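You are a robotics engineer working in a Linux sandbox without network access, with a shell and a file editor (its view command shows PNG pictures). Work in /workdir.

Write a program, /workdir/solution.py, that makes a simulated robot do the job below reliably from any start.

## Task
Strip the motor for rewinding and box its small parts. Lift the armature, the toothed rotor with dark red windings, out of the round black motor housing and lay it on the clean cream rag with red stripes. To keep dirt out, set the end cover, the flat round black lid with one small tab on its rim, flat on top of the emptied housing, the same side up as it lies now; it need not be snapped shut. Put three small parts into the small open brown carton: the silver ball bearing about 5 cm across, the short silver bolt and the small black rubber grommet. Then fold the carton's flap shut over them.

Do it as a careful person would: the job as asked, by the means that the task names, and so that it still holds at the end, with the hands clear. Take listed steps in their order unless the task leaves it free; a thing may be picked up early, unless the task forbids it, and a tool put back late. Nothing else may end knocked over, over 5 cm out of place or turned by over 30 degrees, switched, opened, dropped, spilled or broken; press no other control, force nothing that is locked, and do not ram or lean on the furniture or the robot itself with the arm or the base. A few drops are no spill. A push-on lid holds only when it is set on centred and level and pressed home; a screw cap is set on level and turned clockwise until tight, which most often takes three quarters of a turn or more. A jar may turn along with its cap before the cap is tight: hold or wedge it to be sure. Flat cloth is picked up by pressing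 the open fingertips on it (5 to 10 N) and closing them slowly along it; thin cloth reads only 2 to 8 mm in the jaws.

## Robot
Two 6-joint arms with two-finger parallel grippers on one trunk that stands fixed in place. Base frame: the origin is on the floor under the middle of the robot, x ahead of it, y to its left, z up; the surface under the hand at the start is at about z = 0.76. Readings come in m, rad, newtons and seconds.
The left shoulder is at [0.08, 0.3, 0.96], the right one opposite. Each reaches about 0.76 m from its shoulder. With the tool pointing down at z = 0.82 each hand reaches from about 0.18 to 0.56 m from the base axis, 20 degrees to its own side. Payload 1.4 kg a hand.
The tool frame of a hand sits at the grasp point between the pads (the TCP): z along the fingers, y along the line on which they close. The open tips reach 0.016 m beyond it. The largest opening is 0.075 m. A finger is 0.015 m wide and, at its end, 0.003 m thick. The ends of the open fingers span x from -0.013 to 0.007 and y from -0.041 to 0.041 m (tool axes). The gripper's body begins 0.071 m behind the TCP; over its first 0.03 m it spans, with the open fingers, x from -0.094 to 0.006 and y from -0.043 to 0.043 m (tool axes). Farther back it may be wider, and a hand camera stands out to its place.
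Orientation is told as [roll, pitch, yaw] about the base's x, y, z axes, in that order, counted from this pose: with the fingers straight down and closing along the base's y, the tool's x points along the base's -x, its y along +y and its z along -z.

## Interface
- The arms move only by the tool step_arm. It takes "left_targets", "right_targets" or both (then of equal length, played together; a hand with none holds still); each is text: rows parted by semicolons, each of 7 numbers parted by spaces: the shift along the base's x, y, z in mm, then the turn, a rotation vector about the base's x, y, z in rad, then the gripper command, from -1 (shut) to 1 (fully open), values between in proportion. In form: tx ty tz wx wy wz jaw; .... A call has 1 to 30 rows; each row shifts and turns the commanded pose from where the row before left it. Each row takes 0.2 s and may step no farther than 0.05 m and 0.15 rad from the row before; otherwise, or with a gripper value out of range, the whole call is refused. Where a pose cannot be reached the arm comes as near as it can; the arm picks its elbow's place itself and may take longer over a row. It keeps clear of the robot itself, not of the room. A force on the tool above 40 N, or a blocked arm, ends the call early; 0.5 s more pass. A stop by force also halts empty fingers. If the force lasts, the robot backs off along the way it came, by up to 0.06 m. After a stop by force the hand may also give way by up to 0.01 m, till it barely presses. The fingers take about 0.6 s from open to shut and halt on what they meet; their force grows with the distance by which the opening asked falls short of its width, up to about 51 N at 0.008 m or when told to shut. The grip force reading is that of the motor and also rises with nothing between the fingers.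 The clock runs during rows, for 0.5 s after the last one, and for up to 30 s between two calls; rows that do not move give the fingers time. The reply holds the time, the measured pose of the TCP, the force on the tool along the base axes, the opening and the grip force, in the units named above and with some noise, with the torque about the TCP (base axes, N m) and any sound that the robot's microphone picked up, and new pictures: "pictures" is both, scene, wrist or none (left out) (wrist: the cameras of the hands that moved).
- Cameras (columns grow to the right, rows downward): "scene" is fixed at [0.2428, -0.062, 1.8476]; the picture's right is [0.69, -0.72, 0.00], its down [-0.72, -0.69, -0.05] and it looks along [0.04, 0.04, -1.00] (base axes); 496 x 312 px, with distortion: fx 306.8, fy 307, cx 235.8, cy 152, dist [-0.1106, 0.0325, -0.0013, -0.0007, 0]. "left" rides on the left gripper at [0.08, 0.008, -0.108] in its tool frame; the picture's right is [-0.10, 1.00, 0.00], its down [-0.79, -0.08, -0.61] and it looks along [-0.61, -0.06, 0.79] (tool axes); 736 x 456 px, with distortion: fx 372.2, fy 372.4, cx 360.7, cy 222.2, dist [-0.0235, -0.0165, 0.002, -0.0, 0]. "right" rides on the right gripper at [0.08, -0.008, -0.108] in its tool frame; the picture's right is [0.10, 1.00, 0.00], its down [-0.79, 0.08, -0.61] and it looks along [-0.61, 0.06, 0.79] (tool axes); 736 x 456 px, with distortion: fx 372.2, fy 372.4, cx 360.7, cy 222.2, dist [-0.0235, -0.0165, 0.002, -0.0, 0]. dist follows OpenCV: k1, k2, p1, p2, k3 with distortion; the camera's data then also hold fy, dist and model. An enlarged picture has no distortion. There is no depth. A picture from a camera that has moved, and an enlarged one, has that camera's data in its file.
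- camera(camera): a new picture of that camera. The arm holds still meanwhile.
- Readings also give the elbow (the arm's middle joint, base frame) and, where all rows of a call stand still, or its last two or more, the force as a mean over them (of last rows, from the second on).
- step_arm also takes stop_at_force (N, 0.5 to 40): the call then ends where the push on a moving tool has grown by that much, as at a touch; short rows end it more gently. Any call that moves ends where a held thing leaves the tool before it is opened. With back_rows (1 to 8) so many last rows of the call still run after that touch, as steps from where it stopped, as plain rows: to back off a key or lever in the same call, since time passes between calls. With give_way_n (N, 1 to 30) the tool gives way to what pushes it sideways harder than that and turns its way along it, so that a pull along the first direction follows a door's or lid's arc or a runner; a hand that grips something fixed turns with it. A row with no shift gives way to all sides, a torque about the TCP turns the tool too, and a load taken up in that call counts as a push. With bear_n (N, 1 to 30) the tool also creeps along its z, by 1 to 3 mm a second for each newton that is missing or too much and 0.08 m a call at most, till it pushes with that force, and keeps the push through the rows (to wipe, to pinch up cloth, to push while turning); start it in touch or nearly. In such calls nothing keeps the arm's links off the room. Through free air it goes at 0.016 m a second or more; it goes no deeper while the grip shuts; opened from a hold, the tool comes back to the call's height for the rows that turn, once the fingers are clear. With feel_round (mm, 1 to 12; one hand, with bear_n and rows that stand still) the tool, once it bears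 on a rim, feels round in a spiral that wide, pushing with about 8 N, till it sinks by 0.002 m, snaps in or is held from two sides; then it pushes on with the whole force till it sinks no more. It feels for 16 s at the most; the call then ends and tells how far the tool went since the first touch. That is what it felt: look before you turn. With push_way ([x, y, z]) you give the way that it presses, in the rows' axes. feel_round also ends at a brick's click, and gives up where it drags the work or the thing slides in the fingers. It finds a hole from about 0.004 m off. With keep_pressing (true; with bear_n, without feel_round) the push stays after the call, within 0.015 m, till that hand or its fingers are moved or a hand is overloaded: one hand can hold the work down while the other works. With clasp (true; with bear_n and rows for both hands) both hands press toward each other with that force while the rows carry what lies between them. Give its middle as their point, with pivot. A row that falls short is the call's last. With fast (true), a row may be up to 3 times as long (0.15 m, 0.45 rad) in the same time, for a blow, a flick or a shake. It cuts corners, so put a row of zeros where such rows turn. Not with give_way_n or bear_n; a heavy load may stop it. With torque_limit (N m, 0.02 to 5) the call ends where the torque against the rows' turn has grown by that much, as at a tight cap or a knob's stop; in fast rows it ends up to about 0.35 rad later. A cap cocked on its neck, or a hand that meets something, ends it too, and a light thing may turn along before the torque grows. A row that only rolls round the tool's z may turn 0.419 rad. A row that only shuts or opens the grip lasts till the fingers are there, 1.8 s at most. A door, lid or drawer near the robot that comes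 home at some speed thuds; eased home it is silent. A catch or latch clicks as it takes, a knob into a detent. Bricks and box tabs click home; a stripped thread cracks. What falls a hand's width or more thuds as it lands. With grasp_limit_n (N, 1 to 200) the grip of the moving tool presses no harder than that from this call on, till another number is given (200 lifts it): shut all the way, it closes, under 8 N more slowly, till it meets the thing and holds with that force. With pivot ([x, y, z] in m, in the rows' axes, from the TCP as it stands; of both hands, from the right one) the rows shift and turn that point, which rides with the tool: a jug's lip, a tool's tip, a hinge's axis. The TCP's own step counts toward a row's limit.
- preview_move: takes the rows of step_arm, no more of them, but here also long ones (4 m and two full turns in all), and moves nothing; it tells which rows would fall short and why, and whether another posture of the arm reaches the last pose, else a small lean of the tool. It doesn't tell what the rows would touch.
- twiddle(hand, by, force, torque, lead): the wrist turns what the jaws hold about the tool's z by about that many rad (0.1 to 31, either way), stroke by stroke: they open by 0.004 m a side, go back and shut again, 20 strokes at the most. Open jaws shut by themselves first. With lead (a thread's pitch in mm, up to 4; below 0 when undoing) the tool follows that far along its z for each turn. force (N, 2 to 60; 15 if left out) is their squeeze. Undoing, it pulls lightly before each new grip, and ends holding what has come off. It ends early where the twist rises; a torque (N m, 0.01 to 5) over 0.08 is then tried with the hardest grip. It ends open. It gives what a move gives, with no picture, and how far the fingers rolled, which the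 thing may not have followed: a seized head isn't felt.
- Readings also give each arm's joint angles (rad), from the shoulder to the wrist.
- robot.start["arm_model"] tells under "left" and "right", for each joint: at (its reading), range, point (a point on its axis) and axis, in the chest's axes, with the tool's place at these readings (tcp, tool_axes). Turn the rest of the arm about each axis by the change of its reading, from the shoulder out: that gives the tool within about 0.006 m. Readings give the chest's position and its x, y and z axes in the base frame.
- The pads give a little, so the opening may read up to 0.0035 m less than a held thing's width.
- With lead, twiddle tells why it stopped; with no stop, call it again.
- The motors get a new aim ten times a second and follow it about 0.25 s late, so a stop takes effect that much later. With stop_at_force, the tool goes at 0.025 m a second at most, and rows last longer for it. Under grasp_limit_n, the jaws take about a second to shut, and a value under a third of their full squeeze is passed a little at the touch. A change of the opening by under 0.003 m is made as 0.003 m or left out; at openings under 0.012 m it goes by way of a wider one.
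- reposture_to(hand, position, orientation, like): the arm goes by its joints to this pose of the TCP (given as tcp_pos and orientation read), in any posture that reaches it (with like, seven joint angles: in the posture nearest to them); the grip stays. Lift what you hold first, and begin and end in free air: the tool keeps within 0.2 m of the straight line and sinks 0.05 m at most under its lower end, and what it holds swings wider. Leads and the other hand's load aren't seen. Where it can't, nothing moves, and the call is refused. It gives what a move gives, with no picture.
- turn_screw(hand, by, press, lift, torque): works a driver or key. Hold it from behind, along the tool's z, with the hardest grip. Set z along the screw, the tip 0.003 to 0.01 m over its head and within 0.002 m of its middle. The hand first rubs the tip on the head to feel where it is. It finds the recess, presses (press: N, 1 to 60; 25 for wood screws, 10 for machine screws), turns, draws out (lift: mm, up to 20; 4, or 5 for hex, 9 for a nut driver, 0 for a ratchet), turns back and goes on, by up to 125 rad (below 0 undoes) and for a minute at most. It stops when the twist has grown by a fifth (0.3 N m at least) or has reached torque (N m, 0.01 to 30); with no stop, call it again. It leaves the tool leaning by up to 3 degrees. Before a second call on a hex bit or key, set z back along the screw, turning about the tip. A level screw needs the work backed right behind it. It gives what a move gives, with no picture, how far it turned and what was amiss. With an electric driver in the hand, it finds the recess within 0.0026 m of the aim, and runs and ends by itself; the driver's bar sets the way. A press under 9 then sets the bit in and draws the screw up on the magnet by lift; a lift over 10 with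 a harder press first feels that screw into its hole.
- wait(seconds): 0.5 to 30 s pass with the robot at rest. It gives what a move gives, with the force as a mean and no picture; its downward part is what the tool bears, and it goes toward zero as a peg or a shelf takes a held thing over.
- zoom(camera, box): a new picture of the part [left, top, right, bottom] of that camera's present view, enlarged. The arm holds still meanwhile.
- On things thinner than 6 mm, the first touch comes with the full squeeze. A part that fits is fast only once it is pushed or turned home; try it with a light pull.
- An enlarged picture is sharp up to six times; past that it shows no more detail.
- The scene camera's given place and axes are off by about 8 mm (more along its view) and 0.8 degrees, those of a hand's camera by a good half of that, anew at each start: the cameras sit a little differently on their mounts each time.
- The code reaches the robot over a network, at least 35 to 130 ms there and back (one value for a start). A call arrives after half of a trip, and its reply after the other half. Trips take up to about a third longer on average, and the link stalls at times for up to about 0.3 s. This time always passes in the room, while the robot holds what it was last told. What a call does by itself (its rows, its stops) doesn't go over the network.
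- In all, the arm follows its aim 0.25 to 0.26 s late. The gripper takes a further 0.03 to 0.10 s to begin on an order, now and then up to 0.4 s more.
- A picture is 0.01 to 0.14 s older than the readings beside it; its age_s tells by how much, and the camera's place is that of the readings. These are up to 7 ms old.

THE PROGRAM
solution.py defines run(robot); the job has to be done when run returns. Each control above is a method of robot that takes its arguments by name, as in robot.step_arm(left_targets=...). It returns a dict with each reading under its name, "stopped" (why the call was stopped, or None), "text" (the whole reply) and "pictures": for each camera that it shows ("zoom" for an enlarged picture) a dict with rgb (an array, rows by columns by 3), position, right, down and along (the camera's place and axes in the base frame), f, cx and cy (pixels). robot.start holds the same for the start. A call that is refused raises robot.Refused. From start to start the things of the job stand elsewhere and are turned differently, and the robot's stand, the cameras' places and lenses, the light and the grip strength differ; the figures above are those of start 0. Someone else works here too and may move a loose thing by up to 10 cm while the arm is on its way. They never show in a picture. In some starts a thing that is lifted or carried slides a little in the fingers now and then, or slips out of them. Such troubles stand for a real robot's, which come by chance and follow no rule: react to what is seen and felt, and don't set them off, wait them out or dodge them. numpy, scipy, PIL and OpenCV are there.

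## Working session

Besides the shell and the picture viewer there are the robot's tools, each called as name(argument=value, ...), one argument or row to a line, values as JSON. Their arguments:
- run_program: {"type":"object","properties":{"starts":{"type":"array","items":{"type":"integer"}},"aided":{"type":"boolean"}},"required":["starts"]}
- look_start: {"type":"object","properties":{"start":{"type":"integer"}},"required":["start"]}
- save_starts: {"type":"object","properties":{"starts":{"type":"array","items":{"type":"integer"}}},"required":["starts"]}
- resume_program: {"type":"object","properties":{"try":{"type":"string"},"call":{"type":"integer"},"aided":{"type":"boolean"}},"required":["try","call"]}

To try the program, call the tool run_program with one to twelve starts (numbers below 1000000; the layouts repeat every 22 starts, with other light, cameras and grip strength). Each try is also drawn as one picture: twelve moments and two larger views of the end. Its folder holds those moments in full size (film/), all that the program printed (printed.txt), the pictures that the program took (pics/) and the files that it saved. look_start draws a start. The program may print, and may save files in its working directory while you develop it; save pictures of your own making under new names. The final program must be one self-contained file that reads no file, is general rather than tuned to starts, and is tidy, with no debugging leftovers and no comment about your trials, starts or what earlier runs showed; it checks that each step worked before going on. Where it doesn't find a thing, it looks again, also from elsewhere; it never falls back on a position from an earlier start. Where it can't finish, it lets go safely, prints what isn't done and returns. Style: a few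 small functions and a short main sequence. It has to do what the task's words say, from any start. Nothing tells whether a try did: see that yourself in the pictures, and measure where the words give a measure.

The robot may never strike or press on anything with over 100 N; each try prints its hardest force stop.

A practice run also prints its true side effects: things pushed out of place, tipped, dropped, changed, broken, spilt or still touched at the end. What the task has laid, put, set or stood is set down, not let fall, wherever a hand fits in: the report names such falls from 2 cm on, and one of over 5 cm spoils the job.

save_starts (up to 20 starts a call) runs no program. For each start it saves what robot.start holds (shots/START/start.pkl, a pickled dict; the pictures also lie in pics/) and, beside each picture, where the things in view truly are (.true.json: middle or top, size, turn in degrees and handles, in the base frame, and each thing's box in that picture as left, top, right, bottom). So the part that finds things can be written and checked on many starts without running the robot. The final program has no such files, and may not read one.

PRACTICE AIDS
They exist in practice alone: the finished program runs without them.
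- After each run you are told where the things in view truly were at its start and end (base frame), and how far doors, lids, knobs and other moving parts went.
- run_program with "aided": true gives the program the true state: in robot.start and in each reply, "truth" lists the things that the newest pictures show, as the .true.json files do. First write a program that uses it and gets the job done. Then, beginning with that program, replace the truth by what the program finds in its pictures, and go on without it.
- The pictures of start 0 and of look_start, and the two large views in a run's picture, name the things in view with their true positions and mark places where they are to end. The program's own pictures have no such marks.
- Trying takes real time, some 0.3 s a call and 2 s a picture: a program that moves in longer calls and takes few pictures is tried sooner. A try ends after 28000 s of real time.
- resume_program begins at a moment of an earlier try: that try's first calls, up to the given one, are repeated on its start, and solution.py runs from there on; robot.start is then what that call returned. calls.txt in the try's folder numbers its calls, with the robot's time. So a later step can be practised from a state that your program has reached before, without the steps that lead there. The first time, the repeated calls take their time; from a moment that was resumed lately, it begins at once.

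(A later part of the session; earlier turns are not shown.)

run_program(
  starts=[122,123,124,125,126,127,128,129,130,131,134,139],
)

```text
start 122: the program ran to its end; ended at 694 s after 564 calls; force stops 0; side effects: old bearing on the floor; picture: runs/033_start122/film.png
truly, at the start (base frame, m): motor armature middle [0.43, 0.23, 0.797], turned -90.0 degrees; clean cream rag middle [0.373, 0.438, 0.761], its own corners [[0.266, 0.535, 0.761], [0.275, 0.338, 0.761], [0.473, 0.345, 0.762], [0.465, 0.542, 0.761]], 100% lying open; motor end cover middle [0.418, 0.065, 0.774], turned 3.0 degrees; motor housing middle [0.43, 0.224, 0.783], turned -90.0 degrees; old bearing middle [0.254, 0.282, 0.767], turned -85.0 degrees; small open carton middle [0.396, -0.222, 0.817], turned 168.0 degrees; rubber grommet middle [0.245, 0.087, 0.771], turned -128.0 degrees; short bolt middle [0.327, 0.164, 0.764], turned -80.0 degrees; carton flap middle [0.382, -0.288, 0.881], turned to 11.2 degrees (shut 180.0, open 0.0); compressor shaft middle [0.604, 0.347, 0.904], turned to -0.0 degrees (shut 0.0, open 360.0); compressor pulley seat middle [0.604, 0.347, 0.863], turned to 0.0 degrees (shut 0.0, open 360.0); air-con compressor middle [0.622, 0.345, 0.833], turned -90.0 degrees; small pry bar middle [0.675, 0.291, 0.767], turned 4.0 degrees; grey screwdriver middle [0.648, 0.061, 0.776], turned -13.0 degrees; extension bar middle [0.648, 0.101, 0.768], turned -22.0 degrees; small spanner middle [0.71, 0.238, 0.765], turned -30.0 degrees
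truly, at the end (base frame, m): motor armature middle [0.368, 0.437, 0.794], turned -87.0 degrees; clean cream rag middle [0.373, 0.438, 0.761], its own corners [[0.266, 0.535, 0.761], [0.275, 0.338, 0.761], [0.473, 0.345, 0.762], [0.465, 0.542, 0.761]], 100% lying open; motor end cover middle [0.427, 0.24, 0.82], turned 4.0 degrees; motor housing middle [0.43, 0.225, 0.783], turned -90.0 degrees; small open carton middle [0.396, -0.222, 0.817], turned 168.0 degrees; rubber grommet middle [0.245, 0.087, 0.771], turned -128.0 degrees; short bolt middle [0.327, 0.164, 0.764], turned -80.0 degrees; carton flap middle [0.382, -0.288, 0.881], turned to 11.2 degrees (shut 180.0, open 0.0); vice jaw middle [0.38, -0.718, 0.83], slid to -0.0 (shut 0.0, open 0.08); vice screw bar middle [0.38, -0.793, 0.806], turned to -0.0 degrees (shut 0.0, open 200.0)
truly, parts that move: carton flap turns from 180 (shut) to 0 (open) degrees: 11.2 at the start, 11.2 to 11.2 on the way, 11.2 at the end; compressor shaft turns from 0 (shut) to 360 (open) degrees: -0 at the start, -0 to -0 on the way, -0 at the end; compressor pulley seat turns from 0 (shut) to 360 (open) degrees: 0 at the start, 0 to 0 on the way, 0 at the end; vice screw bar turns from 0 (shut) to 200 (open) degrees: -0 at the start, -0 to -0 on the way, -0 at the end; vice jaw slides from 0 (shut) to 80 (open) mm: -0 at the start, -0 to -0 on the way, -0 at the end
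Setback: the right arm stopped: stopped in row 7 (right hand): the held thing left the tool; the commanded pose is now the measured one.
Setback: the bearing is not in sight.
Setback: the bearing is not in sight.
Setback: the bearing is not in sight.
Setback: there is no way to carry the bearing.
Setback: there is no way to carry the bearing.
Setback: there is no way to carry the bearing.
Setback: there is no way to carry the bearing.
Setback: there is no way to carry the bearing.
Setback: there is no way to carry the bearing.
Setback: there is no way to carry the bearing.
Setback: there is no way to carry the bearing.
Setback: there is no way to carry the bearing.
Setback: there is no way to carry the bearing.
Setback: there is no way to carry the bearing.
Not done: put the bearing, the bolt and the grommet into the carton; fold the flap shut.
cpu 187

start 123: the program ran to its end; ended at 461 s after 360 calls; force stops 0; side effects: none; picture: runs/033_start123/film.png
truly, at the start (base frame, m): motor armature middle [0.43, 0.23, 0.797], turned -90.0 degrees; clean cream rag middle [0.373, 0.438, 0.761], its own corners [[0.266, 0.535, 0.761], [0.275, 0.338, 0.761], [0.473, 0.345, 0.762], [0.465, 0.542, 0.761]], 100% lying open; motor end cover middle [0.373, -0.008, 0.774], turned -109.0 degrees; motor housing middle [0.43, 0.224, 0.783], turned -90.0 degrees; old bearing middle [0.314, 0.237, 0.767], turned -156.0 degrees; small open carton middle [0.276, -0.165, 0.817], turned -3.0 degrees; rubber grommet middle [0.384, 0.119, 0.771], turned -98.0 degrees; carton flap middle [0.279, -0.098, 0.881], turned to 11.7 degrees (shut 180.0, open 0.0); compressor shaft middle [0.604, 0.347, 0.904], turned to -0.0 degrees (shut 0.0, open 360.0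); compressor pulley seat middle [0.604, 0.347, 0.863], turned to 0.0 degrees (shut 0.0, open 360.0); air-con compressor middle [0.622, 0.345, 0.833], turned -90.0 degrees; small pry bar middle [0.675, 0.291, 0.767], turned 4.0 degrees; grey screwdriver middle [0.648, 0.061, 0.776], turned -13.0 degrees; extension bar middle [0.648, 0.101, 0.768], turned -22.0 degrees; small spanner middle [0.71, 0.238, 0.765], turned -30.0 degrees; small hex key middle [0.715, 0.215, 0.766], turned -92.0 degrees
truly, at the end (base frame, m): motor armature middle [0.368, 0.437, 0.793], turned -90.0 degrees; clean cream rag middle [0.373, 0.438, 0.761], its own corners [[0.266, 0.535, 0.761], [0.275, 0.338, 0.761], [0.473, 0.345, 0.762], [0.465, 0.542, 0.761]], 100% lying open; motor end cover middle [0.435, 0.229, 0.82], turned -110.0 degrees; motor housing middle [0.429, 0.225, 0.783], turned -90.0 degrees; old bearing middle [0.258, -0.164, 0.771], turned 104.0 degrees; small open carton middle [0.275, -0.167, 0.817], turned -3.0 degrees; rubber grommet middle [0.236, -0.165, 0.79], turned -123.0 degrees; carton flap middle [0.276, -0.149, 0.876], turned to 180.0 degrees (shut 180.0, open 0.0); vice jaw middle [0.38, -0.718, 0.83], slid to -0.0 (shut 0.0, open 0.08); vice screw bar middle [0.38, -0.793, 0.806], turned to -0.0 degrees (shut 0.0, open 200.0)
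truly, parts that move: carton flap turns from 180 (shut) to 0 (open) degrees: 11.7 at the start, 11.4 to 180 on the way, 180 at the end; compressor shaft turns from 0 (shut) to 360 (open) degrees: -0 at the start, -0 to -0 on the way, -0 at the end; compressor pulley seat turns from 0 (shut) to 360 (open) degrees: 0 at the start, 0 to 0 on the way, 0 at the end; vice screw bar turns from 0 (shut) to 200 (open) degrees: -0 at the start, -0 to -0 on the way, -0 at the end; vice jaw slides from 0 (shut) to 80 (open) mm: -0 at the start, -0 to -0 on the way, -0 at the end
Setback: the grommet is not where it was.
The job is done.
cpu 103

start 124: the program ran to its end; ended at 429 s after 333 calls; force stops 0; side effects: none; picture: runs/033_start124/film.png
truly, at the start (base frame, m): motor armature middle [0.43, 0.18, 0.797], turned -90.0 degrees; clean cream rag middle [0.373, 0.388, 0.761], its own corners [[0.266, 0.485, 0.761], [0.275, 0.288, 0.761], [0.473, 0.295, 0.762], [0.465, 0.492, 0.761]], 100% lying open; motor end cover middle [0.388, -0.007, 0.774], turned 161.0 degrees; motor housing middle [0.43, 0.174, 0.783], turned -90.0 degrees; old bearing middle [0.285, 0.142, 0.767], turned 58.0 degrees; small open carton middle [0.403, -0.234, 0.817], turned 179.0 degrees; rubber grommet middle [0.365, 0.092, 0.771], turned -6.0 degrees; carton flap middle [0.402, -0.301, 0.88], turned to 8.1 degrees (shut 180.0, open 0.0); compressor shaft middle [0.604, 0.297, 0.904], turned to -0.0 degrees (shut 0.0, open 360.0); air-con compressor middle [0.622, 0.295, 0.833], turned -90.0 degrees; small pry bar middle [0.675, 0.241, 0.767], turned 4.0 degrees; small spanner middle [0.71, 0.188, 0.765], turned -30.0 degrees; small hex key middle [0.715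, 0.165, 0.766], turned -92.0 degrees; ball-pein hammer middle [0.652, -0.11, 0.777], turned -25.0 degrees; extension bar middle [0.648, 0.051, 0.768], turned -22.0 degrees; grey screwdriver middle [0.648, 0.011, 0.776], turned -13.0 degrees
truly, at the end (base frame, m): motor armature middle [0.369, 0.389, 0.794], turned -88.0 degrees; clean cream rag middle [0.373, 0.388, 0.761], its own corners [[0.266, 0.485, 0.761], [0.275, 0.288, 0.761], [0.473, 0.295, 0.762], [0.465, 0.492, 0.761]], 100% lying open; motor end cover middle [0.426, 0.171, 0.82], turned 161.0 degrees; motor housing middle [0.429, 0.176, 0.783], turned -90.0 degrees; old bearing middle [0.386, -0.233, 0.771], turned 74.0 degrees; small open carton middle [0.403, -0.233, 0.817], turned 179.0 degrees; rubber grommet middle [0.373, -0.235, 0.79], turned -48.0 degrees; short bolt middle [0.388, -0.234, 0.773], turned 1.0 degrees; carton flap middle [0.402, -0.251, 0.876], turned to 180.0 degrees (shut 180.0, open 0.0); vice jaw middle [0.38, -0.768, 0.83], slid to -0.0 (shut 0.0, open 0.08); vice screw bar middle [0.38, -0.843, 0.806], turned to -0.0 degrees (shut 0.0, open 200.0)
truly, parts that move: carton flap turns from 180 (shut) to 0 (open) degrees: 8.1 at the start, 8 to 180 on the way, 180 at the end; compressor shaft turns from 0 (shut) to 360 (open) degrees: -0 at the start, -0 to -0 on the way, -0 at the end; vice jaw slides from 0 (shut) to 80 (open) mm: -0 at the start, -0 to -0 on the way, -0 at the end; compressor pulley seat turns from 0 (shut) to 360 (open) degrees: 0 at the start, 0 to 0 on the way, 0 at the end; vice screw bar turns from 0 (shut) to 200 (open) degrees: -0 at the start, -0 to -0 on the way, -0 at the end
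The job is done.
cpu 95

start 125: the program ran to its end; ended at 475 s after 373 calls; force stops 0; side effects: none; picture: runs/033_start125/film.png
truly, at the start (base frame, m): motor armature middle [0.43, 0.23, 0.797], turned -90.0 degrees; clean cream rag middle [0.373, 0.438, 0.761], its own corners [[0.266, 0.535, 0.761], [0.275, 0.338, 0.761], [0.473, 0.345, 0.762], [0.465, 0.542, 0.761]], 100% lying open; motor end cover middle [0.471, 0.05, 0.774], turned -90.0 degrees; motor housing middle [0.43, 0.224, 0.783], turned -90.0 degrees; old bearing middle [0.306, 0.235, 0.767], turned -65.0 degrees; small open carton middle [0.307, -0.104, 0.817], turned -178.0 degrees; rubber grommet middle [0.257, 0.165, 0.771], turned 136.0 degrees; short bolt middle [0.431, 0.147, 0.764], turned -48.0 degrees; carton flap middle [0.309, -0.171, 0.881], turned to 11.7 degrees (shut 180.0, open 0.0); compressor shaft middle [0.604, 0.347, 0.904], turned to -0.0 degrees (shut 0.0, open 360.0); compressor pulley seat middle [0.604, 0.347, 0.863], turned to 0.0 degrees (shut 0.0, open 360.0); air-con compressor middle [0.622, 0.345, 0.833], turned -90.0 degrees; small pry bar middle [0.675, 0.291, 0.767], turned 4.0 degrees; grey screwdriver middle [0.648, 0.061, 0.776], turned -13.0 degrees; extension bar middle [0.648, 0.101, 0.768], turned -22.0 degrees; small spanner middle [0.71, 0.238, 0.765], turned -30.0 degrees
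truly, at the end (base frame, m): motor armature middle [0.37, 0.438, 0.793], turned -90.0 degrees; clean cream rag middle [0.373, 0.438, 0.761], its own corners [[0.266, 0.535, 0.761], [0.275, 0.338, 0.761], [0.473, 0.345, 0.762], [0.465, 0.542, 0.761]], 100% lying open; motor end cover middle [0.444, 0.231, 0.82], turned -89.0 degrees; motor housing middle [0.429, 0.225, 0.783], turned -90.0 degrees; old bearing middle [0.292, -0.107, 0.771], turned -150.0 degrees; small open carton middle [0.308, -0.103, 0.817], turned -178.0 degrees; short bolt middle [0.292, -0.109, 0.768], turned -164.0 degrees; carton flap middle [0.309, -0.121, 0.876], turned to 180.0 degrees (shut 180.0, open 0.0); vice jaw middle [0.38, -0.718, 0.83], slid to -0.0 (shut 0.0, open 0.08); vice screw bar middle [0.38, -0.793, 0.806], turned to -0.0 degrees (shut 0.0, open 200.0)
truly, parts that move: carton flap turns from 180 (shut) to 0 (open) degrees: 11.7 at the start, 10.7 to 180 on the way, 180 at the end; compressor shaft turns from 0 (shut) to 360 (open) degrees: -0 at the start, -0 to -0 on the way, -0 at the end; compressor pulley seat turns from 0 (shut) to 360 (open) degrees: 0 at the start, 0 to 0 on the way, 0 at the end; vice jaw slides from 0 (shut) to 80 (open) mm: -0 at the start, -0 to -0 on the way, -0 at the end; vice screw bar turns from 0 (shut) to 200 (open) degrees: -0 at the start, -0 to -0 on the way, -0 at the end
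The job is done.
cpu 101

start 126: the program ran to its end; ended at 553 s after 420 calls; force stops 0; side effects: none; picture: runs/033_start126/film.png
truly, at the start (base frame, m): motor armature middle [0.43, 0.23, 0.797], turned -90.0 degrees; clean cream rag middle [0.373, 0.438, 0.761], its own corners [[0.266, 0.535, 0.761], [0.275, 0.338, 0.761], [0.473, 0.345, 0.762], [0.465, 0.542, 0.761]], 100% lying open; motor end cover middle [0.398, 0.071, 0.774], turned -14.0 degrees; motor housing middle [0.43, 0.224, 0.783], turned -90.0 degrees; old bearing middle [0.325, 0.234, 0.767], turned -95.0 degrees; small open carton middle [0.328, -0.137, 0.817], turned -25.0 degrees; rubber grommet middle [0.253, -0.007, 0.771], turned 176.0 degrees; short bolt middle [0.345, 0.181, 0.764], turned -58.0 degrees; carton flap middle [0.357, -0.076, 0.881], turned to 11.7 degrees (shut 180.0, open 0.0); compressor shaft middle [0.604, 0.347, 0.904], turned to -0.0 degrees (shut 0.0, open 360.0); compressor pulley seat middle [0.604, 0.347, 0.863], turned to 0.0 degrees (shut 0.0, open 360.0); air-con compressor middle [0.622, 0.345, 0.833], turned -90.0 degrees; small pry bar middle [0.675, 0.291, 0.767], turned 4.0 degrees; grey screwdriver middle [0.648, 0.061, 0.776], turned -13.0 degrees; extension bar middle [0.648, 0.101, 0.768], turned -22.0 degrees; small spanner middle [0.71, 0.238, 0.765], turned -30.0 degrees
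truly, at the end (base frame, m): motor armature middle [0.372, 0.435, 0.793], turned -90.0 degrees; clean cream rag middle [0.373, 0.438, 0.761], its own corners [[0.266, 0.535, 0.761], [0.275, 0.338, 0.761], [0.473, 0.345, 0.762], [0.465, 0.542, 0.761]], 100% lying open; motor end cover middle [0.427, 0.241, 0.82], turned 17.0 degrees; motor housing middle [0.43, 0.225, 0.783], turned -90.0 degrees; old bearing middle [0.315, -0.133, 0.771], turned -101.0 degrees; small open carton middle [0.328, -0.137, 0.817], turned -25.0 degrees; rubber grommet middle [0.319, -0.134, 0.789], turned 75.0 degrees; short bolt middle [0.314, -0.133, 0.768], turned 136.0 degrees; carton flap middle [0.335, -0.121, 0.876], turned to 180.0 degrees (shut 180.0, open 0.0); vice jaw middle [0.38, -0.718, 0.83], slid to -0.0 (shut 0.0, open 0.08); vice screw bar middle [0.38, -0.793, 0.806], turned to -0.0 degrees (shut 0.0, open 200.0)
truly, parts that move: carton flap turns from 180 (shut) to 0 (open) degrees: 11.7 at the start, 11.7 to 180 on the way, 180 at the end; compressor shaft turns from 0 (shut) to 360 (open) degrees: -0 at the start, -0 to -0 on the way, -0 at the end; compressor pulley seat turns from 0 (shut) to 360 (open) degrees: 0 at the start, 0 to 0 on the way, 0 at the end; vice screw bar turns from 0 (shut) to 200 (open) degrees: -0 at the start, -0 to -0 on the way, -0 at the end; vice jaw slides from 0 (shut) to 80 (open) mm: -0 at the start, -0 to -0 on the way, -0 at the end
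The job is done.
cpu 109

start 127: the program ran to its end; ended at 571 s after 447 calls; force stops 0; side effects: none; picture: runs/033_start127/film.png
truly, at the start (base frame, m): motor armature middle [0.43, 0.23, 0.797], turned -90.0 degrees; clean cream rag middle [0.373, 0.438, 0.761], its own corners [[0.266, 0.535, 0.761], [0.275, 0.338, 0.761], [0.473, 0.345, 0.762], [0.465, 0.542, 0.761]], 100% lying open; motor end cover middle [0.471, 0.05, 0.774], turned -90.0 degrees; motor housing middle [0.43, 0.224, 0.783], turned -90.0 degrees; old bearing middle [0.263, 0.241, 0.767], turned -74.0 degrees; small open carton middle [0.371, -0.16, 0.817], turned 62.0 degrees; rubber grommet middle [0.35, 0.004, 0.771], turned -82.0 degrees; carton flap middle [0.312, -0.128, 0.881], turned to 11.7 degrees (shut 180.0, open 0.0); compressor shaft middle [0.604, 0.347, 0.904], turned to -0.0 degrees (shut 0.0, open 360.0); compressor pulley seat middle [0.604, 0.347, 0.863], turned to 0.0 degrees (shut 0.0, open 360.0); air-con compressor middle [0.622, 0.345, 0.833], turned -90.0 degrees; small pry bar middle [0.675, 0.291, 0.767], turned 4.0 degrees; grey screwdriver middle [0.648, 0.061, 0.776], turned -13.0 degrees; extension bar middle [0.648, 0.101, 0.768], turned -22.0 degrees; small spanner middle [0.71, 0.238, 0.765], turned -30.0 degrees; small hex key middle [0.715, 0.215, 0.766], turned -92.0 degrees
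truly, at the end (base frame, m): motor armature middle [0.37, 0.439, 0.794], turned -89.0 degrees; clean cream rag middle [0.373, 0.438, 0.761], its own corners [[0.266, 0.535, 0.761], [0.275, 0.338, 0.761], [0.473, 0.345, 0.762], [0.465, 0.542, 0.761]], 100% lying open; motor end cover middle [0.442, 0.232, 0.82], turned -90.0 degrees; motor housing middle [0.43, 0.226, 0.783], turned -90.0 degrees; old bearing middle [0.362, -0.173, 0.771], turned 22.0 degrees; small open carton middle [0.37, -0.16, 0.817], turned 61.0 degrees; short bolt middle [0.364, -0.175, 0.773], turned -138.0 degrees; carton flap middle [0.355, -0.152, 0.876], turned to 180.0 degrees (shut 180.0, open 0.0); vice jaw middle [0.38, -0.718, 0.83], slid to -0.0 (shut 0.0, open 0.08); vice screw bar middle [0.38, -0.793, 0.806], turned to -0.0 degrees (shut 0.0, open 200.0)
truly, parts that move: carton flap turns from 180 (shut) to 0 (open) degrees: 11.7 at the start, 11.6 to 180 on the way, 180 at the end; compressor shaft turns from 0 (shut) to 360 (open) degrees: -0 at the start, -0 to -0 on the way, -0 at the end; compressor pulley seat turns from 0 (shut) to 360 (open) degrees: 0 at the start, 0 to 0 on the way, 0 at the end; vice jaw slides from 0 (shut) to 80 (open) mm: -0 at the start, -0 to -0 on the way, -0 at the end; vice screw bar turns from 0 (shut) to 200 (open) degrees: -0 at the start, -0 to -0 on the way, -0 at the end
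Setback: the carton is not where it was.
The job is done.
cpu 109

start 128: the program ran to its end; ended at 573 s after 471 calls; force stops 0; side effects: none; picture: runs/033_start128/film.png
truly, at the start (base frame, m): motor armature middle [0.48, 0.23, 0.797], turned -90.0 degrees; clean cream rag middle [0.423, 0.438, 0.761], its own corners [[0.316, 0.535, 0.761], [0.325, 0.338, 0.761], [0.523, 0.345, 0.762], [0.515, 0.542, 0.761]], 100% lying open; motor end cover middle [0.521, 0.05, 0.774], turned -90.0 degrees; motor housing middle [0.48, 0.224, 0.783], turned -90.0 degrees; old bearing middle [0.363, 0.264, 0.767], turned -128.0 degrees; small open carton middle [0.461, -0.19, 0.817], turned -72.0 degrees; rubber grommet middle [0.421, 0.002, 0.771], turned -7.0 degrees; short bolt middle [0.476, 0.121, 0.764], turned 28.0 degrees; carton flap middle [0.525, -0.169, 0.881], turned to 11.7 degrees (shut 180.0, open 0.0); compressor shaft middle [0.654, 0.347, 0.904], turned to -0.0 degrees (shut 0.0, open 360.0); air-con compressor middle [0.672, 0.345, 0.833], turned -90.0 degrees; small pry bar middle [0.725, 0.291, 0.767], turned 4.0 degrees; grey screwdriver middle [0.698, 0.061, 0.776], turned -13.0 degrees; extension bar middle [0.698, 0.101, 0.768], turned -22.0 degrees; small spanner middle [0.76, 0.238, 0.765], turned -30.0 degrees; small hex key middle [0.765, 0.215, 0.766], turned -92.0 degrees
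truly, at the end (base frame, m): motor armature middle [0.418, 0.435, 0.793], turned -90.0 degrees; clean cream rag middle [0.423, 0.438, 0.761], its own corners [[0.316, 0.535, 0.761], [0.325, 0.338, 0.761], [0.523, 0.345, 0.762], [0.515, 0.542, 0.761]], 100% lying open; motor end cover middle [0.488, 0.232, 0.82], turned -89.0 degrees; motor housing middle [0.477, 0.227, 0.783], turned -90.0 degrees; old bearing middle [0.474, -0.203, 0.771], turned -10.0 degrees; small open carton middle [0.463, -0.19, 0.817], turned -73.0 degrees; rubber grommet middle [0.473, -0.15, 0.78], turned -36.0 degrees; short bolt middle [0.482, -0.164, 0.768], turned -106.0 degrees; carton flap middle [0.479, -0.185, 0.877], turned to 177.6 degrees (shut 180.0, open 0.0); vice jaw middle [0.43, -0.718, 0.83], slid to -0.0 (shut 0.0, open 0.08); vice screw bar middle [0.43, -0.793, 0.806], turned to -0.0 degrees (shut 0.0, open 200.0)
truly, parts that move: carton flap turns from 180 (shut) to 0 (open) degrees: 11.7 at the start, 11.7 to 177.6 on the way, 177.6 at the end; compressor shaft turns from 0 (shut) to 360 (open) degrees: -0 at the start, -0 to -0 on the way, -0 at the end; vice jaw slides from 0 (shut) to 80 (open) mm: -0 at the start, -0 to -0 on the way, -0 at the end; compressor pulley seat turns from 0 (shut) to 360 (open) degrees: 0 at the start, 0 to 0 on the way, 0 at the end; vice screw bar turns from 0 (shut) to 200 (open) degrees: -0 at the start, -0 to -0 on the way, -0 at the end
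The job is done.
cpu 112

start 129: the program ran to its end; ended at 585 s after 465 calls; force stops 0; side effects: none; picture: runs/033_start129/film.png
truly, at the start (base frame, m): motor armature middle [0.43, 0.23, 0.797], turned -90.0 degrees; clean cream rag middle [0.373, 0.438, 0.761], its own corners [[0.266, 0.535, 0.761], [0.275, 0.338, 0.761], [0.473, 0.345, 0.762], [0.465, 0.542, 0.761]], 100% lying open; motor end cover middle [0.471, 0.05, 0.774], turned -90.0 degrees; motor housing middle [0.43, 0.224, 0.783], turned -90.0 degrees; old bearing middle [0.242, 0.234, 0.767], turned 104.0 degrees; small open carton middle [0.284, -0.173, 0.817], turned -29.0 degrees; rubber grommet middle [0.317, -0.005, 0.771], turned 155.0 degrees; short bolt middle [0.344, 0.264, 0.764], turned 1.0 degrees; carton flap middle [0.317, -0.115, 0.881], turned to 11.7 degrees (shut 180.0, open 0.0); air-con compressor middle [0.622, 0.345, 0.833], turned -90.0 degrees; small pry bar middle [0.675, 0.291, 0.767], turned 4.0 degrees; grey screwdriver middle [0.648, 0.061, 0.776], turned -13.0 degrees; extension bar middle [0.648, 0.101, 0.768], turned -22.0 degrees; small spanner middle [0.71, 0.238, 0.765], turned -30.0 degrees; small hex key middle [0.715, 0.215, 0.766], turned -92.0 degrees; medium hex key middle [0.679, 0.151, 0.766], turned -160.0 degrees
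truly, at the end (base frame, m): motor armature middle [0.37, 0.438, 0.793], turned -90.0 degrees; clean cream rag middle [0.373, 0.438, 0.761], its own corners [[0.266, 0.535, 0.761], [0.275, 0.338, 0.761], [0.473, 0.345, 0.762], [0.465, 0.542, 0.761]], 100% lying open; motor end cover middle [0.444, 0.23, 0.82], turned -89.0 degrees; motor housing middle [0.43, 0.224, 0.783], turned -90.0 degrees; old bearing middle [0.281, -0.173, 0.771], turned 108.0 degrees; small open carton middle [0.284, -0.174, 0.817], turned -30.0 degrees; short bolt middle [0.249, -0.154, 0.768], turned -51.0 degrees; carton flap middle [0.293, -0.159, 0.876], turned to 180.0 degrees (shut 180.0, open 0.0); vice jaw middle [0.38, -0.718, 0.83], slid to -0.0 (shut 0.0, open 0.08); vice screw bar middle [0.38, -0.793, 0.806], turned to -0.0 degrees (shut 0.0, open 200.0)
truly, parts that move: carton flap turns from 180 (shut) to 0 (open) degrees: 11.7 at the start, 10.5 to 180 on the way, 180 at the end; vice jaw slides from 0 (shut) to 80 (open) mm: -0 at the start, -0 to -0 on the way, -0 at the end; compressor shaft turns from 0 (shut) to 360 (open) degrees: -0 at the start, -0 to -0 on the way, -0 at the end; compressor pulley seat turns from 0 (shut) to 360 (open) degrees: 0 at the start, 0 to 0 on the way, 0 at the end; vice screw bar turns from 0 (shut) to 200 (open) degrees: -0 at the start, -0 to -0 on the way, -0 at the end
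Setback: the left arm stopped: stopped in row 6 (left hand): the held thing left the tool; the commanded pose is now the measured one.
Setback: the left arm stopped: stopped in row 6 (left hand): the held thing left the tool; the commanded pose is now the measured one.
Setback: the bearing is not where it was.
The job is done.
cpu 117

start 130: the program ran to its end; ended at 425 s after 328 calls; force stops 0; side effects: none; picture: runs/033_start130/film.png
truly, at the start (base frame, m): motor armature middle [0.43, 0.23, 0.797], turned -90.0 degrees; clean cream rag middle [0.373, 0.438, 0.761], its own corners [[0.266, 0.535, 0.761], [0.275, 0.338, 0.761], [0.473, 0.345, 0.762], [0.465, 0.542, 0.761]], 100% lying open; motor end cover middle [0.416, 0.058, 0.774], turned -3.0 degrees; motor housing middle [0.43, 0.224, 0.783], turned -90.0 degrees; old bearing middle [0.243, 0.177, 0.767], turned 172.0 degrees; small open carton middle [0.28, -0.092, 0.817], turned 163.0 degrees; rubber grommet middle [0.26, 0.061, 0.771], turned -135.0 degrees; carton flap middle [0.261, -0.156, 0.881], turned to 11.7 degrees (shut 180.0, open 0.0); compressor shaft middle [0.604, 0.347, 0.904], turned to -0.0 degrees (shut 0.0, open 360.0); air-con compressor middle [0.622, 0.345, 0.833], turned -90.0 degrees; small pry bar middle [0.675, 0.291, 0.767], turned 4.0 degrees; grey screwdriver middle [0.648, 0.061, 0.776], turned -13.0 degrees; extension bar middle [0.648, 0.101, 0.768], turned -22.0 degrees; small spanner middle [0.71, 0.238, 0.765], turned -30.0 degrees; small hex key middle [0.715, 0.215, 0.766], turned -92.0 degrees; medium hex key middle [0.679, 0.151, 0.766], turned -160.0 degrees
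truly, at the end (base frame, m): motor armature middle [0.371, 0.438, 0.793], turned -90.0 degrees; clean cream rag middle [0.373, 0.438, 0.761], its own corners [[0.266, 0.535, 0.761], [0.275, 0.338, 0.761], [0.473, 0.345, 0.762], [0.465, 0.542, 0.761]], 100% lying open; motor end cover middle [0.429, 0.242, 0.82], turned -4.0 degrees; motor housing middle [0.428, 0.226, 0.783], turned -90.0 degrees; old bearing middle [0.275, -0.092, 0.771], turned 159.0 degrees; small open carton middle [0.28, -0.092, 0.817], turned 163.0 degrees; rubber grommet middle [0.244, -0.086, 0.788], turned -127.0 degrees; short bolt middle [0.24, -0.073, 0.773], turned -118.0 degrees; carton flap middle [0.275, -0.109, 0.876], turned to 180.0 degrees (shut 180.0, open 0.0); vice jaw middle [0.38, -0.718, 0.83], slid to -0.0 (shut 0.0, open 0.08); vice screw bar middle [0.38, -0.793, 0.806], turned to -0.0 degrees (shut 0.0, open 200.0)
truly, parts that move: carton flap turns from 180 (shut) to 0 (open) degrees: 11.7 at the start, 11.7 to 180 on the way, 180 at the end; compressor shaft turns from 0 (shut) to 360 (open) degrees: -0 at the start, -0 to -0 on the way, -0 at the end; compressor pulley seat turns from 0 (shut) to 360 (open) degrees: 0 at the start, 0 to 0 on the way, 0 at the end; vice jaw slides from 0 (shut) to 80 (open) mm: -0 at the start, -0 to -0 on the way, -0 at the end; vice screw bar turns from 0 (shut) to 200 (open) degrees: -0 at the start, -0 to -0 on the way, -0 at the end
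The job is done.
cpu 93

start 131: the program ran to its end; ended at 488 s after 383 calls; force stops 0; side effects: none; picture: runs/033_start131/film.png
truly, at the start (base frame, m): motor armature middle [0.43, 0.18, 0.797], turned -90.0 degrees; clean cream rag middle [0.373, 0.388, 0.761], its own corners [[0.266, 0.485, 0.761], [0.275, 0.288, 0.761], [0.473, 0.295, 0.762], [0.465, 0.492, 0.761]], 100% lying open; motor end cover middle [0.471, 0.0, 0.774], turned -90.0 degrees; motor housing middle [0.43, 0.174, 0.783], turned -90.0 degrees; old bearing middle [0.314, 0.189, 0.767], turned 76.0 degrees; small open carton middle [0.292, -0.163, 0.817], turned -19.0 degrees; rubber grommet middle [0.322, 0.064, 0.771], turned -84.0 degrees; short bolt middle [0.33, 0.122, 0.764], turned -43.0 degrees; carton flap middle [0.314, -0.1, 0.881], turned to 11.7 degrees (shut 180.0, open 0.0); compressor shaft middle [0.604, 0.297, 0.904], turned to -0.0 degrees (shut 0.0, open 360.0); compressor pulley seat middle [0.604, 0.297, 0.863], turned to 0.0 degrees (shut 0.0, open 360.0); air-con compressor middle [0.622, 0.295, 0.833], turned -90.0 degrees; small pry bar middle [0.675, 0.241, 0.767], turned 4.0 degrees; small spanner middle [0.71, 0.188, 0.765], turned -30.0 degrees; small hex key middle [0.715, 0.165, 0.766], turned -92.0 degrees; ball-pein hammer middle [0.652, -0.11, 0.777], turned -25.0 degrees
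truly, at the end (base frame, m): motor armature middle [0.372, 0.387, 0.793], turned -90.0 degrees; clean cream rag middle [0.373, 0.388, 0.761], its own corners [[0.266, 0.485, 0.761], [0.275, 0.288, 0.761], [0.473, 0.295, 0.762], [0.465, 0.492, 0.761]], 100% lying open; motor end cover middle [0.441, 0.181, 0.82], turned -91.0 degrees; motor housing middle [0.429, 0.175, 0.783], turned -90.0 degrees; old bearing middle [0.287, -0.161, 0.771], turned -48.0 degrees; small open carton middle [0.292, -0.163, 0.817], turned -19.0 degrees; carton flap middle [0.298, -0.147, 0.876], turned to 180.0 degrees (shut 180.0, open 0.0); vice jaw middle [0.38, -0.768, 0.83], slid to -0.0 (shut 0.0, open 0.08); vice screw bar middle [0.38, -0.843, 0.806], turned to -0.0 degrees (shut 0.0, open 200.0)
truly, parts that move: carton flap turns from 180 (shut) to 0 (open) degrees: 11.7 at the start, 11.7 to 180 on the way, 180 at the end; compressor shaft turns from 0 (shut) to 360 (open) degrees: -0 at the start, -0 to -0 on the way, -0 at the end; compressor pulley seat turns from 0 (shut) to 360 (open) degrees: 0 at the start, 0 to 0 on the way, 0 at the end; vice jaw slides from 0 (shut) to 80 (open) mm: -0 at the start, -0 to -0 on the way, -0 at the end; vice screw bar turns from 0 (shut) to 200 (open) degrees: -0 at the start, -0 to -0 on the way, -0 at the end
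Setback: the bearing is not where it was.
The job is done.
cpu 96

start 134: the program ran to its end; ended at 611 s after 459 calls; force stops 0; side effects: none; picture: runs/033_start134/film.png
truly, at the start (base frame, m): motor armature middle [0.48, 0.23, 0.797], turned -90.0 degrees; clean cream rag middle [0.423, 0.438, 0.761], its own corners [[0.316, 0.535, 0.761], [0.325, 0.338, 0.761], [0.523, 0.345, 0.762], [0.515, 0.542, 0.761]], 100% lying open; motor end cover middle [0.461, 0.004, 0.774], turned 180.0 degrees; motor housing middle [0.48, 0.224, 0.783], turned -90.0 degrees; old bearing middle [0.333, 0.287, 0.767], turned 124.0 degrees; small open carton middle [0.402, -0.218, 0.817], turned 5.0 degrees; rubber grommet middle [0.38, 0.01, 0.771], turned -144.0 degrees; carton flap middle [0.396, -0.151, 0.881], turned to 11.7 degrees (shut 180.0, open 0.0); air-con compressor middle [0.672, 0.345, 0.833], turned -90.0 degrees; small pry bar middle [0.725, 0.291, 0.767], turned 4.0 degrees; grey screwdriver middle [0.698, 0.061, 0.776], turned -13.0 degrees; extension bar middle [0.698, 0.101, 0.768], turned -22.0 degrees; small spanner middle [0.76, 0.238, 0.765], turned -30.0 degrees; small hex key middle [0.765, 0.215, 0.766], turned -92.0 degrees; medium hex key middle [0.729, 0.151, 0.766], turned -160.0 degrees; chrome wrench socket middle [0.813, 0.281, 0.772], turned -5.0 degrees
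truly, at the end (base frame, m): motor armature middle [0.42, 0.439, 0.794], turned -89.0 degrees; clean cream rag middle [0.423, 0.438, 0.761], its own corners [[0.316, 0.535, 0.761], [0.325, 0.338, 0.761], [0.523, 0.345, 0.762], [0.515, 0.542, 0.761]], 100% lying open; motor end cover middle [0.479, 0.22, 0.82], turned -179.0 degrees; motor housing middle [0.479, 0.224, 0.783], turned -90.0 degrees; old bearing middle [0.393, -0.218, 0.771], turned 92.0 degrees; small open carton middle [0.402, -0.218, 0.817], turned 5.0 degrees; carton flap middle [0.4, -0.201, 0.876], turned to 180.0 degrees (shut 180.0, open 0.0); vice jaw middle [0.43, -0.718, 0.83], slid to -0.0 (shut 0.0, open 0.08); vice screw bar middle [0.43, -0.793, 0.806], turned to -0.0 degrees (shut 0.0, open 200.0)
truly, parts that move: carton flap turns from 180 (shut) to 0 (open) degrees: 11.7 at the start, 11.7 to 180 on the way, 180 at the end; vice jaw slides from 0 (shut) to 80 (open) mm: -0 at the start, -0 to -0 on the way, -0 at the end; compressor shaft turns from 0 (shut) to 360 (open) degrees: -0 at the start, -0 to -0 on the way, -0 at the end; compressor pulley seat turns from 0 (shut) to 360 (open) degrees: 0 at the start, 0 to 0 on the way, 0 at the end; vice screw bar turns from 0 (shut) to 200 (open) degrees: -0 at the start, -0 to -0 on the way, -0 at the end
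Setback: the bolt is not where it was.
The job is done.
cpu 111

start 139: the program ran to its end; ended at 491 s after 369 calls; force stops 0; side effects: none; picture: runs/033_start139/film.png
truly, at the start (base frame, m): motor armature middle [0.43, 0.23, 0.797], turned -90.0 degrees; clean cream rag middle [0.373, 0.438, 0.761], its own corners [[0.266, 0.535, 0.761], [0.275, 0.338, 0.761], [0.473, 0.345, 0.762], [0.465, 0.542, 0.761]], 100% lying open; motor end cover middle [0.471, 0.05, 0.774], turned -90.0 degrees; motor housing middle [0.43, 0.224, 0.783], turned -90.0 degrees; old bearing middle [0.257, 0.299, 0.767], turned 37.0 degrees; small open carton middle [0.388, -0.13, 0.817], turned 155.0 degrees; rubber grommet middle [0.287, 0.112, 0.771], turned -16.0 degrees; carton flap middle [0.36, -0.191, 0.881], turned to 11.7 degrees (shut 180.0, open 0.0); compressor shaft middle [0.604, 0.347, 0.904], turned to -0.0 degrees (shut 0.0, open 360.0); compressor pulley seat middle [0.604, 0.347, 0.863], turned to 0.0 degrees (shut 0.0, open 360.0); air-con compressor middle [0.622, 0.345, 0.833], turned -90.0 degrees; small pry bar middle [0.675, 0.291, 0.767], turned 4.0 degrees; grey screwdriver middle [0.648, 0.061, 0.776], turned -13.0 degrees; extension bar middle [0.648, 0.101, 0.768], turned -22.0 degrees; small spanner middle [0.71, 0.238, 0.765], turned -30.0 degrees; small hex key middle [0.715, 0.215, 0.766], turned -92.0 degrees
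truly, at the end (base frame, m): motor armature middle [0.371, 0.44, 0.793], turned -90.0 degrees; clean cream rag middle [0.373, 0.438, 0.761], its own corners [[0.266, 0.535, 0.761], [0.275, 0.338, 0.761], [0.473, 0.345, 0.762], [0.465, 0.542, 0.761]], 100% lying open; motor end cover middle [0.443, 0.232, 0.82], turned -90.0 degrees; motor housing middle [0.429, 0.226, 0.783], turned -90.0 degrees; old bearing middle [0.373, -0.125, 0.771], turned 31.0 degrees; small open carton middle [0.388, -0.129, 0.817], turned 155.0 degrees; rubber grommet middle [0.381, -0.157, 0.788], turned 50.0 degrees; short bolt middle [0.368, -0.124, 0.773], turned -2.0 degrees; carton flap middle [0.381, -0.145, 0.876], turned to 180.0 degrees (shut 180.0, open 0.0); vice jaw middle [0.38, -0.718, 0.83], slid to -0.0 (shut 0.0, open 0.08); vice screw bar middle [0.38, -0.793, 0.806], turned to -0.0 degrees (shut 0.0, open 200.0)
truly, parts that move: carton flap turns from 180 (shut) to 0 (open) degrees: 11.7 at the start, 11.7 to 180 on the way, 180 at the end; compressor shaft turns from 0 (shut) to 360 (open) degrees: -0 at the start, -0 to -0 on the way, -0 at the end; compressor pulley seat turns from 0 (shut) to 360 (open) degrees: 0 at the start, 0 to 0 on the way, 0 at the end; vice screw bar turns from 0 (shut) to 200 (open) degrees: -0 at the start, -0 to -0 on the way, -0 at the end; vice jaw slides from 0 (shut) to 80 (open) mm: -0 at the start, -0 to -0 on the way, -0 at the end
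The job is done.
cpu 96
```

```bash
cd /workdir; sed -n '/STEP 3/,$p' runs/033_start122/log.txt | cut -c1-190 | head -40; echo; sed -n '/STEP 4/,$p' runs/033_start128/log.txt | cut -c1-190; echo; grep -B4 -A3 'carton is not' runs/033_start127/log.txt | cut -c1-170; echo; grep -B3 -A1 STOP runs/033_start129/log.txt | cut -c1-150; echo; sed -n '/STEP 2/,/STEP 3/p' runs/033_start134/log.txt | cut -c1-150
```

```text
[154  218] == STEP 3 put the bearing, the bolt and the grommet into the carton
[155  218] way right cost 0.98 slope 0.55 detail None joints [ 1.24  1.2   0.8   0.6  -0.1   0.16]
[156  218] way left cost 0.00 slope 0.00 detail 0.0 joints [-0.27  0.2   2.52  0.43  0.    1.12]
[157  218] way left cost 0.00 slope 0.00 detail 0.0 joints [-0.27  0.2   2.52  0.43  0.    1.12]
[157  218] PICK bearing
[160  235]    left bearing 0.89 [2 1] 0
[163  238]    left bearing 0.86 [ 1 -1] 0
[166  247] jaws 0 -> 0.0184 58.1 miss [-0.9  0.1  2.4] [0.2 0.6 0.3]
[174  261] touch miss [-0.5  1.1  7.3] [ 0.3  0.3 -0.1] steps 1 [-0.7  1.4  7.6] [1.2, -2.9, 5.3] [1.0, -0.1, 6.7]
[175  263] jaws 0.03 -> 0.0297 0.0 miss [-0.1  0.3  0.8] [-0.1  0.2  0. ]
[194  273] way right cost 0.00 slope 0.00 detail None joints [0.72 0.51 2.04 0.59 0.   1.41]
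[194  273] PICK bearing
[197  288]    right bearing 0.89 [1 1] 0
[200  291]    right bearing 0.88 [1 0] 0
[203  295] jaws 0 -> 0.0174 58.0 miss [2.6 2.7 3.5] [ 0.8 -0.2  0.3]
[205  299]    ! heard: thud
[205  299]    ! STOP stopped in row 7 (right hand): the held thing left the tool; the commanded pose is now the measured one
[205  299] >> Setback: the right arm stopped: stopped in row 7 (right hand): the held thing left the tool; the commanded pose is now the measured one.
[206  300]    ! heard: thud
[206  300] jaws 0 -> 0.0 42.1 miss [-0.2 -0.1 -0.5] [-0.2 -0.   0. ]
[207  302] jaws 0.012 -> 0.012 0.0 miss [ 0.  -0.2 -0.5] [-0.2 -0.   0. ]
[225  309]    scene bearing near ['0.02 (7,-7) 0']
[225  309]    scene bearing all ['0.54 (425,248) 0', '0.35 (601,301) 0']
[225  309]    locate bearing 1 False
[244  355]    locate bearing 9 False
[263  396]    locate bearing 18 False
[263  396] >> Setback: the bearing is not in sight.
[278  396]    scene bearing near ['0.02 (-8,8) 0', '0.01 (-8,-19) 0']
[278  396]    scene bearing all ['0.54 (425,248) 0', '0.34 (601,301) 0']
[278  396]    locate bearing 1 False
[297  445]    locate bearing 9 False
[316  485]    locate bearing 18 False
[316  485] >> Setback: the bearing is not in sight.
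[331  485]    scene bearing near ['0.02 (8,-7) 0']
[331  485]    scene bearing all ['0.54 (425,248) 0', '0.34 (601,301) 0']
[331  485]    locate bearing 1 False
[350  535]    locate bearing 9 False
[369  576]    locate bearing 18 False
[369  576] >> Setback: the bearing is not in sight.
[384  576]    scene bearing near ['0.02 (-8,8) 0']

[440  523] == STEP 4 fold the flap shut
[441  523] way left cost 0.88 slope 1.00 detail -0.03 joints [-0.57  1.14  1.03  0.11 -0.6  -1.12]
[451  562] touch miss [ 1.2 -0.9  5.8] [-0.3 -0.3 -0.1] steps 1 [-0.3 -0.3  0.8] [-0.6, 0.5, 2.0] [0.6, -0.2, 2.2]
[471  572] fold 180.0 0.6320505825193715
[471  572]    boxed? bearing Found(score=0.740994262666411, place=array([ 0.47, -0.22,  0.76]), yaw=0.0)
[471  572] >> The job is done.
[471  572] >> cpu 112

[226  291] jaws 0 -> 0.0176 58.7 miss [-0.3  2.8  5.5] [ 0.7 -0.   0.1]
[229  295] way right cost 0.90 slope 0.28 detail None joints [ 0.49  0.2   1.8   0.86 -0.05 -0.6 ]
[231  300]    right carton 0.43 [-4  1] -1
[231  300]    right carton 0.48 [-24 -37] 0
[231  300] >> Setback: the carton is not where it was.
[232  304] jaws 0 -> 0.0174 58.6 miss [-2.1  0.3 -2.2] [-0.6  0.9 -0.1]
[241  319] touch miss [2.7 1.3 7.8] [ 0.4 -0.4 -0.1] steps 1 [2.  1.5 8. ] [0.9, 1.9, 4.0] [-1.1, -1.6, 5.4]
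[242  320] jaws 0.029 -> 0.029 0.1 miss [-0.3 -1.5 -0.5] [-0.4  0.2 -0. ]

[119  175]    left cover 0.73 [-2 -1] 0
[121  178]    left cover 0.73 [1 1] 1
[126  185] jaws 0 -> 0.0197 56.7 miss [ 0.6 -0.  -1.2] [-0.1  0.1  0.1]
[127  187]    ! STOP stopped in row 6 (left hand): the held thing left the tool; the commanded pose is now the measured one
[127  187] >> Setback: the left arm stopped: stopped in row 6 (left hand): the held thing left the tool; the commanded pose is now the measured one.
--
[151  212]    left cover 0.66 [-3  0] 0
[153  215]    left cover 0.63 [0 1] 0
[158  222] jaws 0 -> 0.0194 57.0 miss [-0.   1.1  0.1] [0.1 0.1 0.1]
[159  225]    ! STOP stopped in row 6 (left hand): the held thing left the tool; the commanded pose is now the measured one
[159  225] >> Setback: the left arm stopped: stopped in row 6 (left hand): the held thing left the tool; the commanded pose is now the measured one.

[122  172] == STEP 2 set the cover on the housing
[123  172] way left cost 0.28 slope 0.50 detail 0.0 joints [-0.69  1.02  1.11  0.7  -0.4   0.87]
[123  172] PICK cover
[127  191]    left cover 0.75 [4 4] 1
[129  194]    left cover 0.73 [0 0] -1
[133  201] jaws 0 -> 0.0194 54.7 miss [ 0.6 -0.9 -0.4] [-0.   0.1 -0.2]
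[141  214] touch miss [-0.9 -0.2  1.7] [-0.   0.3 -0.3] steps 1 [-1.2 -0.5  0.3] [0.8, -0.7, 1.1] [-0.7, 0.8, 2.4]
[142  215] jaws 0.036 -> 0.0365 0.0 miss [-0.4 -0.6 -0.9] [ 0.   0.2 -0.1]
[163  226] way left cost 0.28 slope 0.50 detail 0.0 joints [-0.27  0.68  1.52  0.82 -0.49  1.32]
[163  226] PICK cover
[167  243]    left cover 0.75 [3 3] 1
[169  246]    left cover 0.72 [1 2] 0
[174  254] jaws 0 -> 0.0194 55.3 miss [ 0.1 -0.3 -1.6] [0.1 0.2 0.1]
[188  268] touch miss [ 1.9 -0.6  1.1] [-0.1 -0.3  0.2] steps 2 [1.6 0.3 0.1] [-0.2, -0.3, -0.1] [2.7, -0.1, 4.6]
[189  270] jaws 0.036 -> 0.0365 0.0 miss [-0.2  0.1  0.1] [0.  0.2 0. ]
[209  281] == STEP 3 put the bearing, the bolt and the grommet into the carton
```

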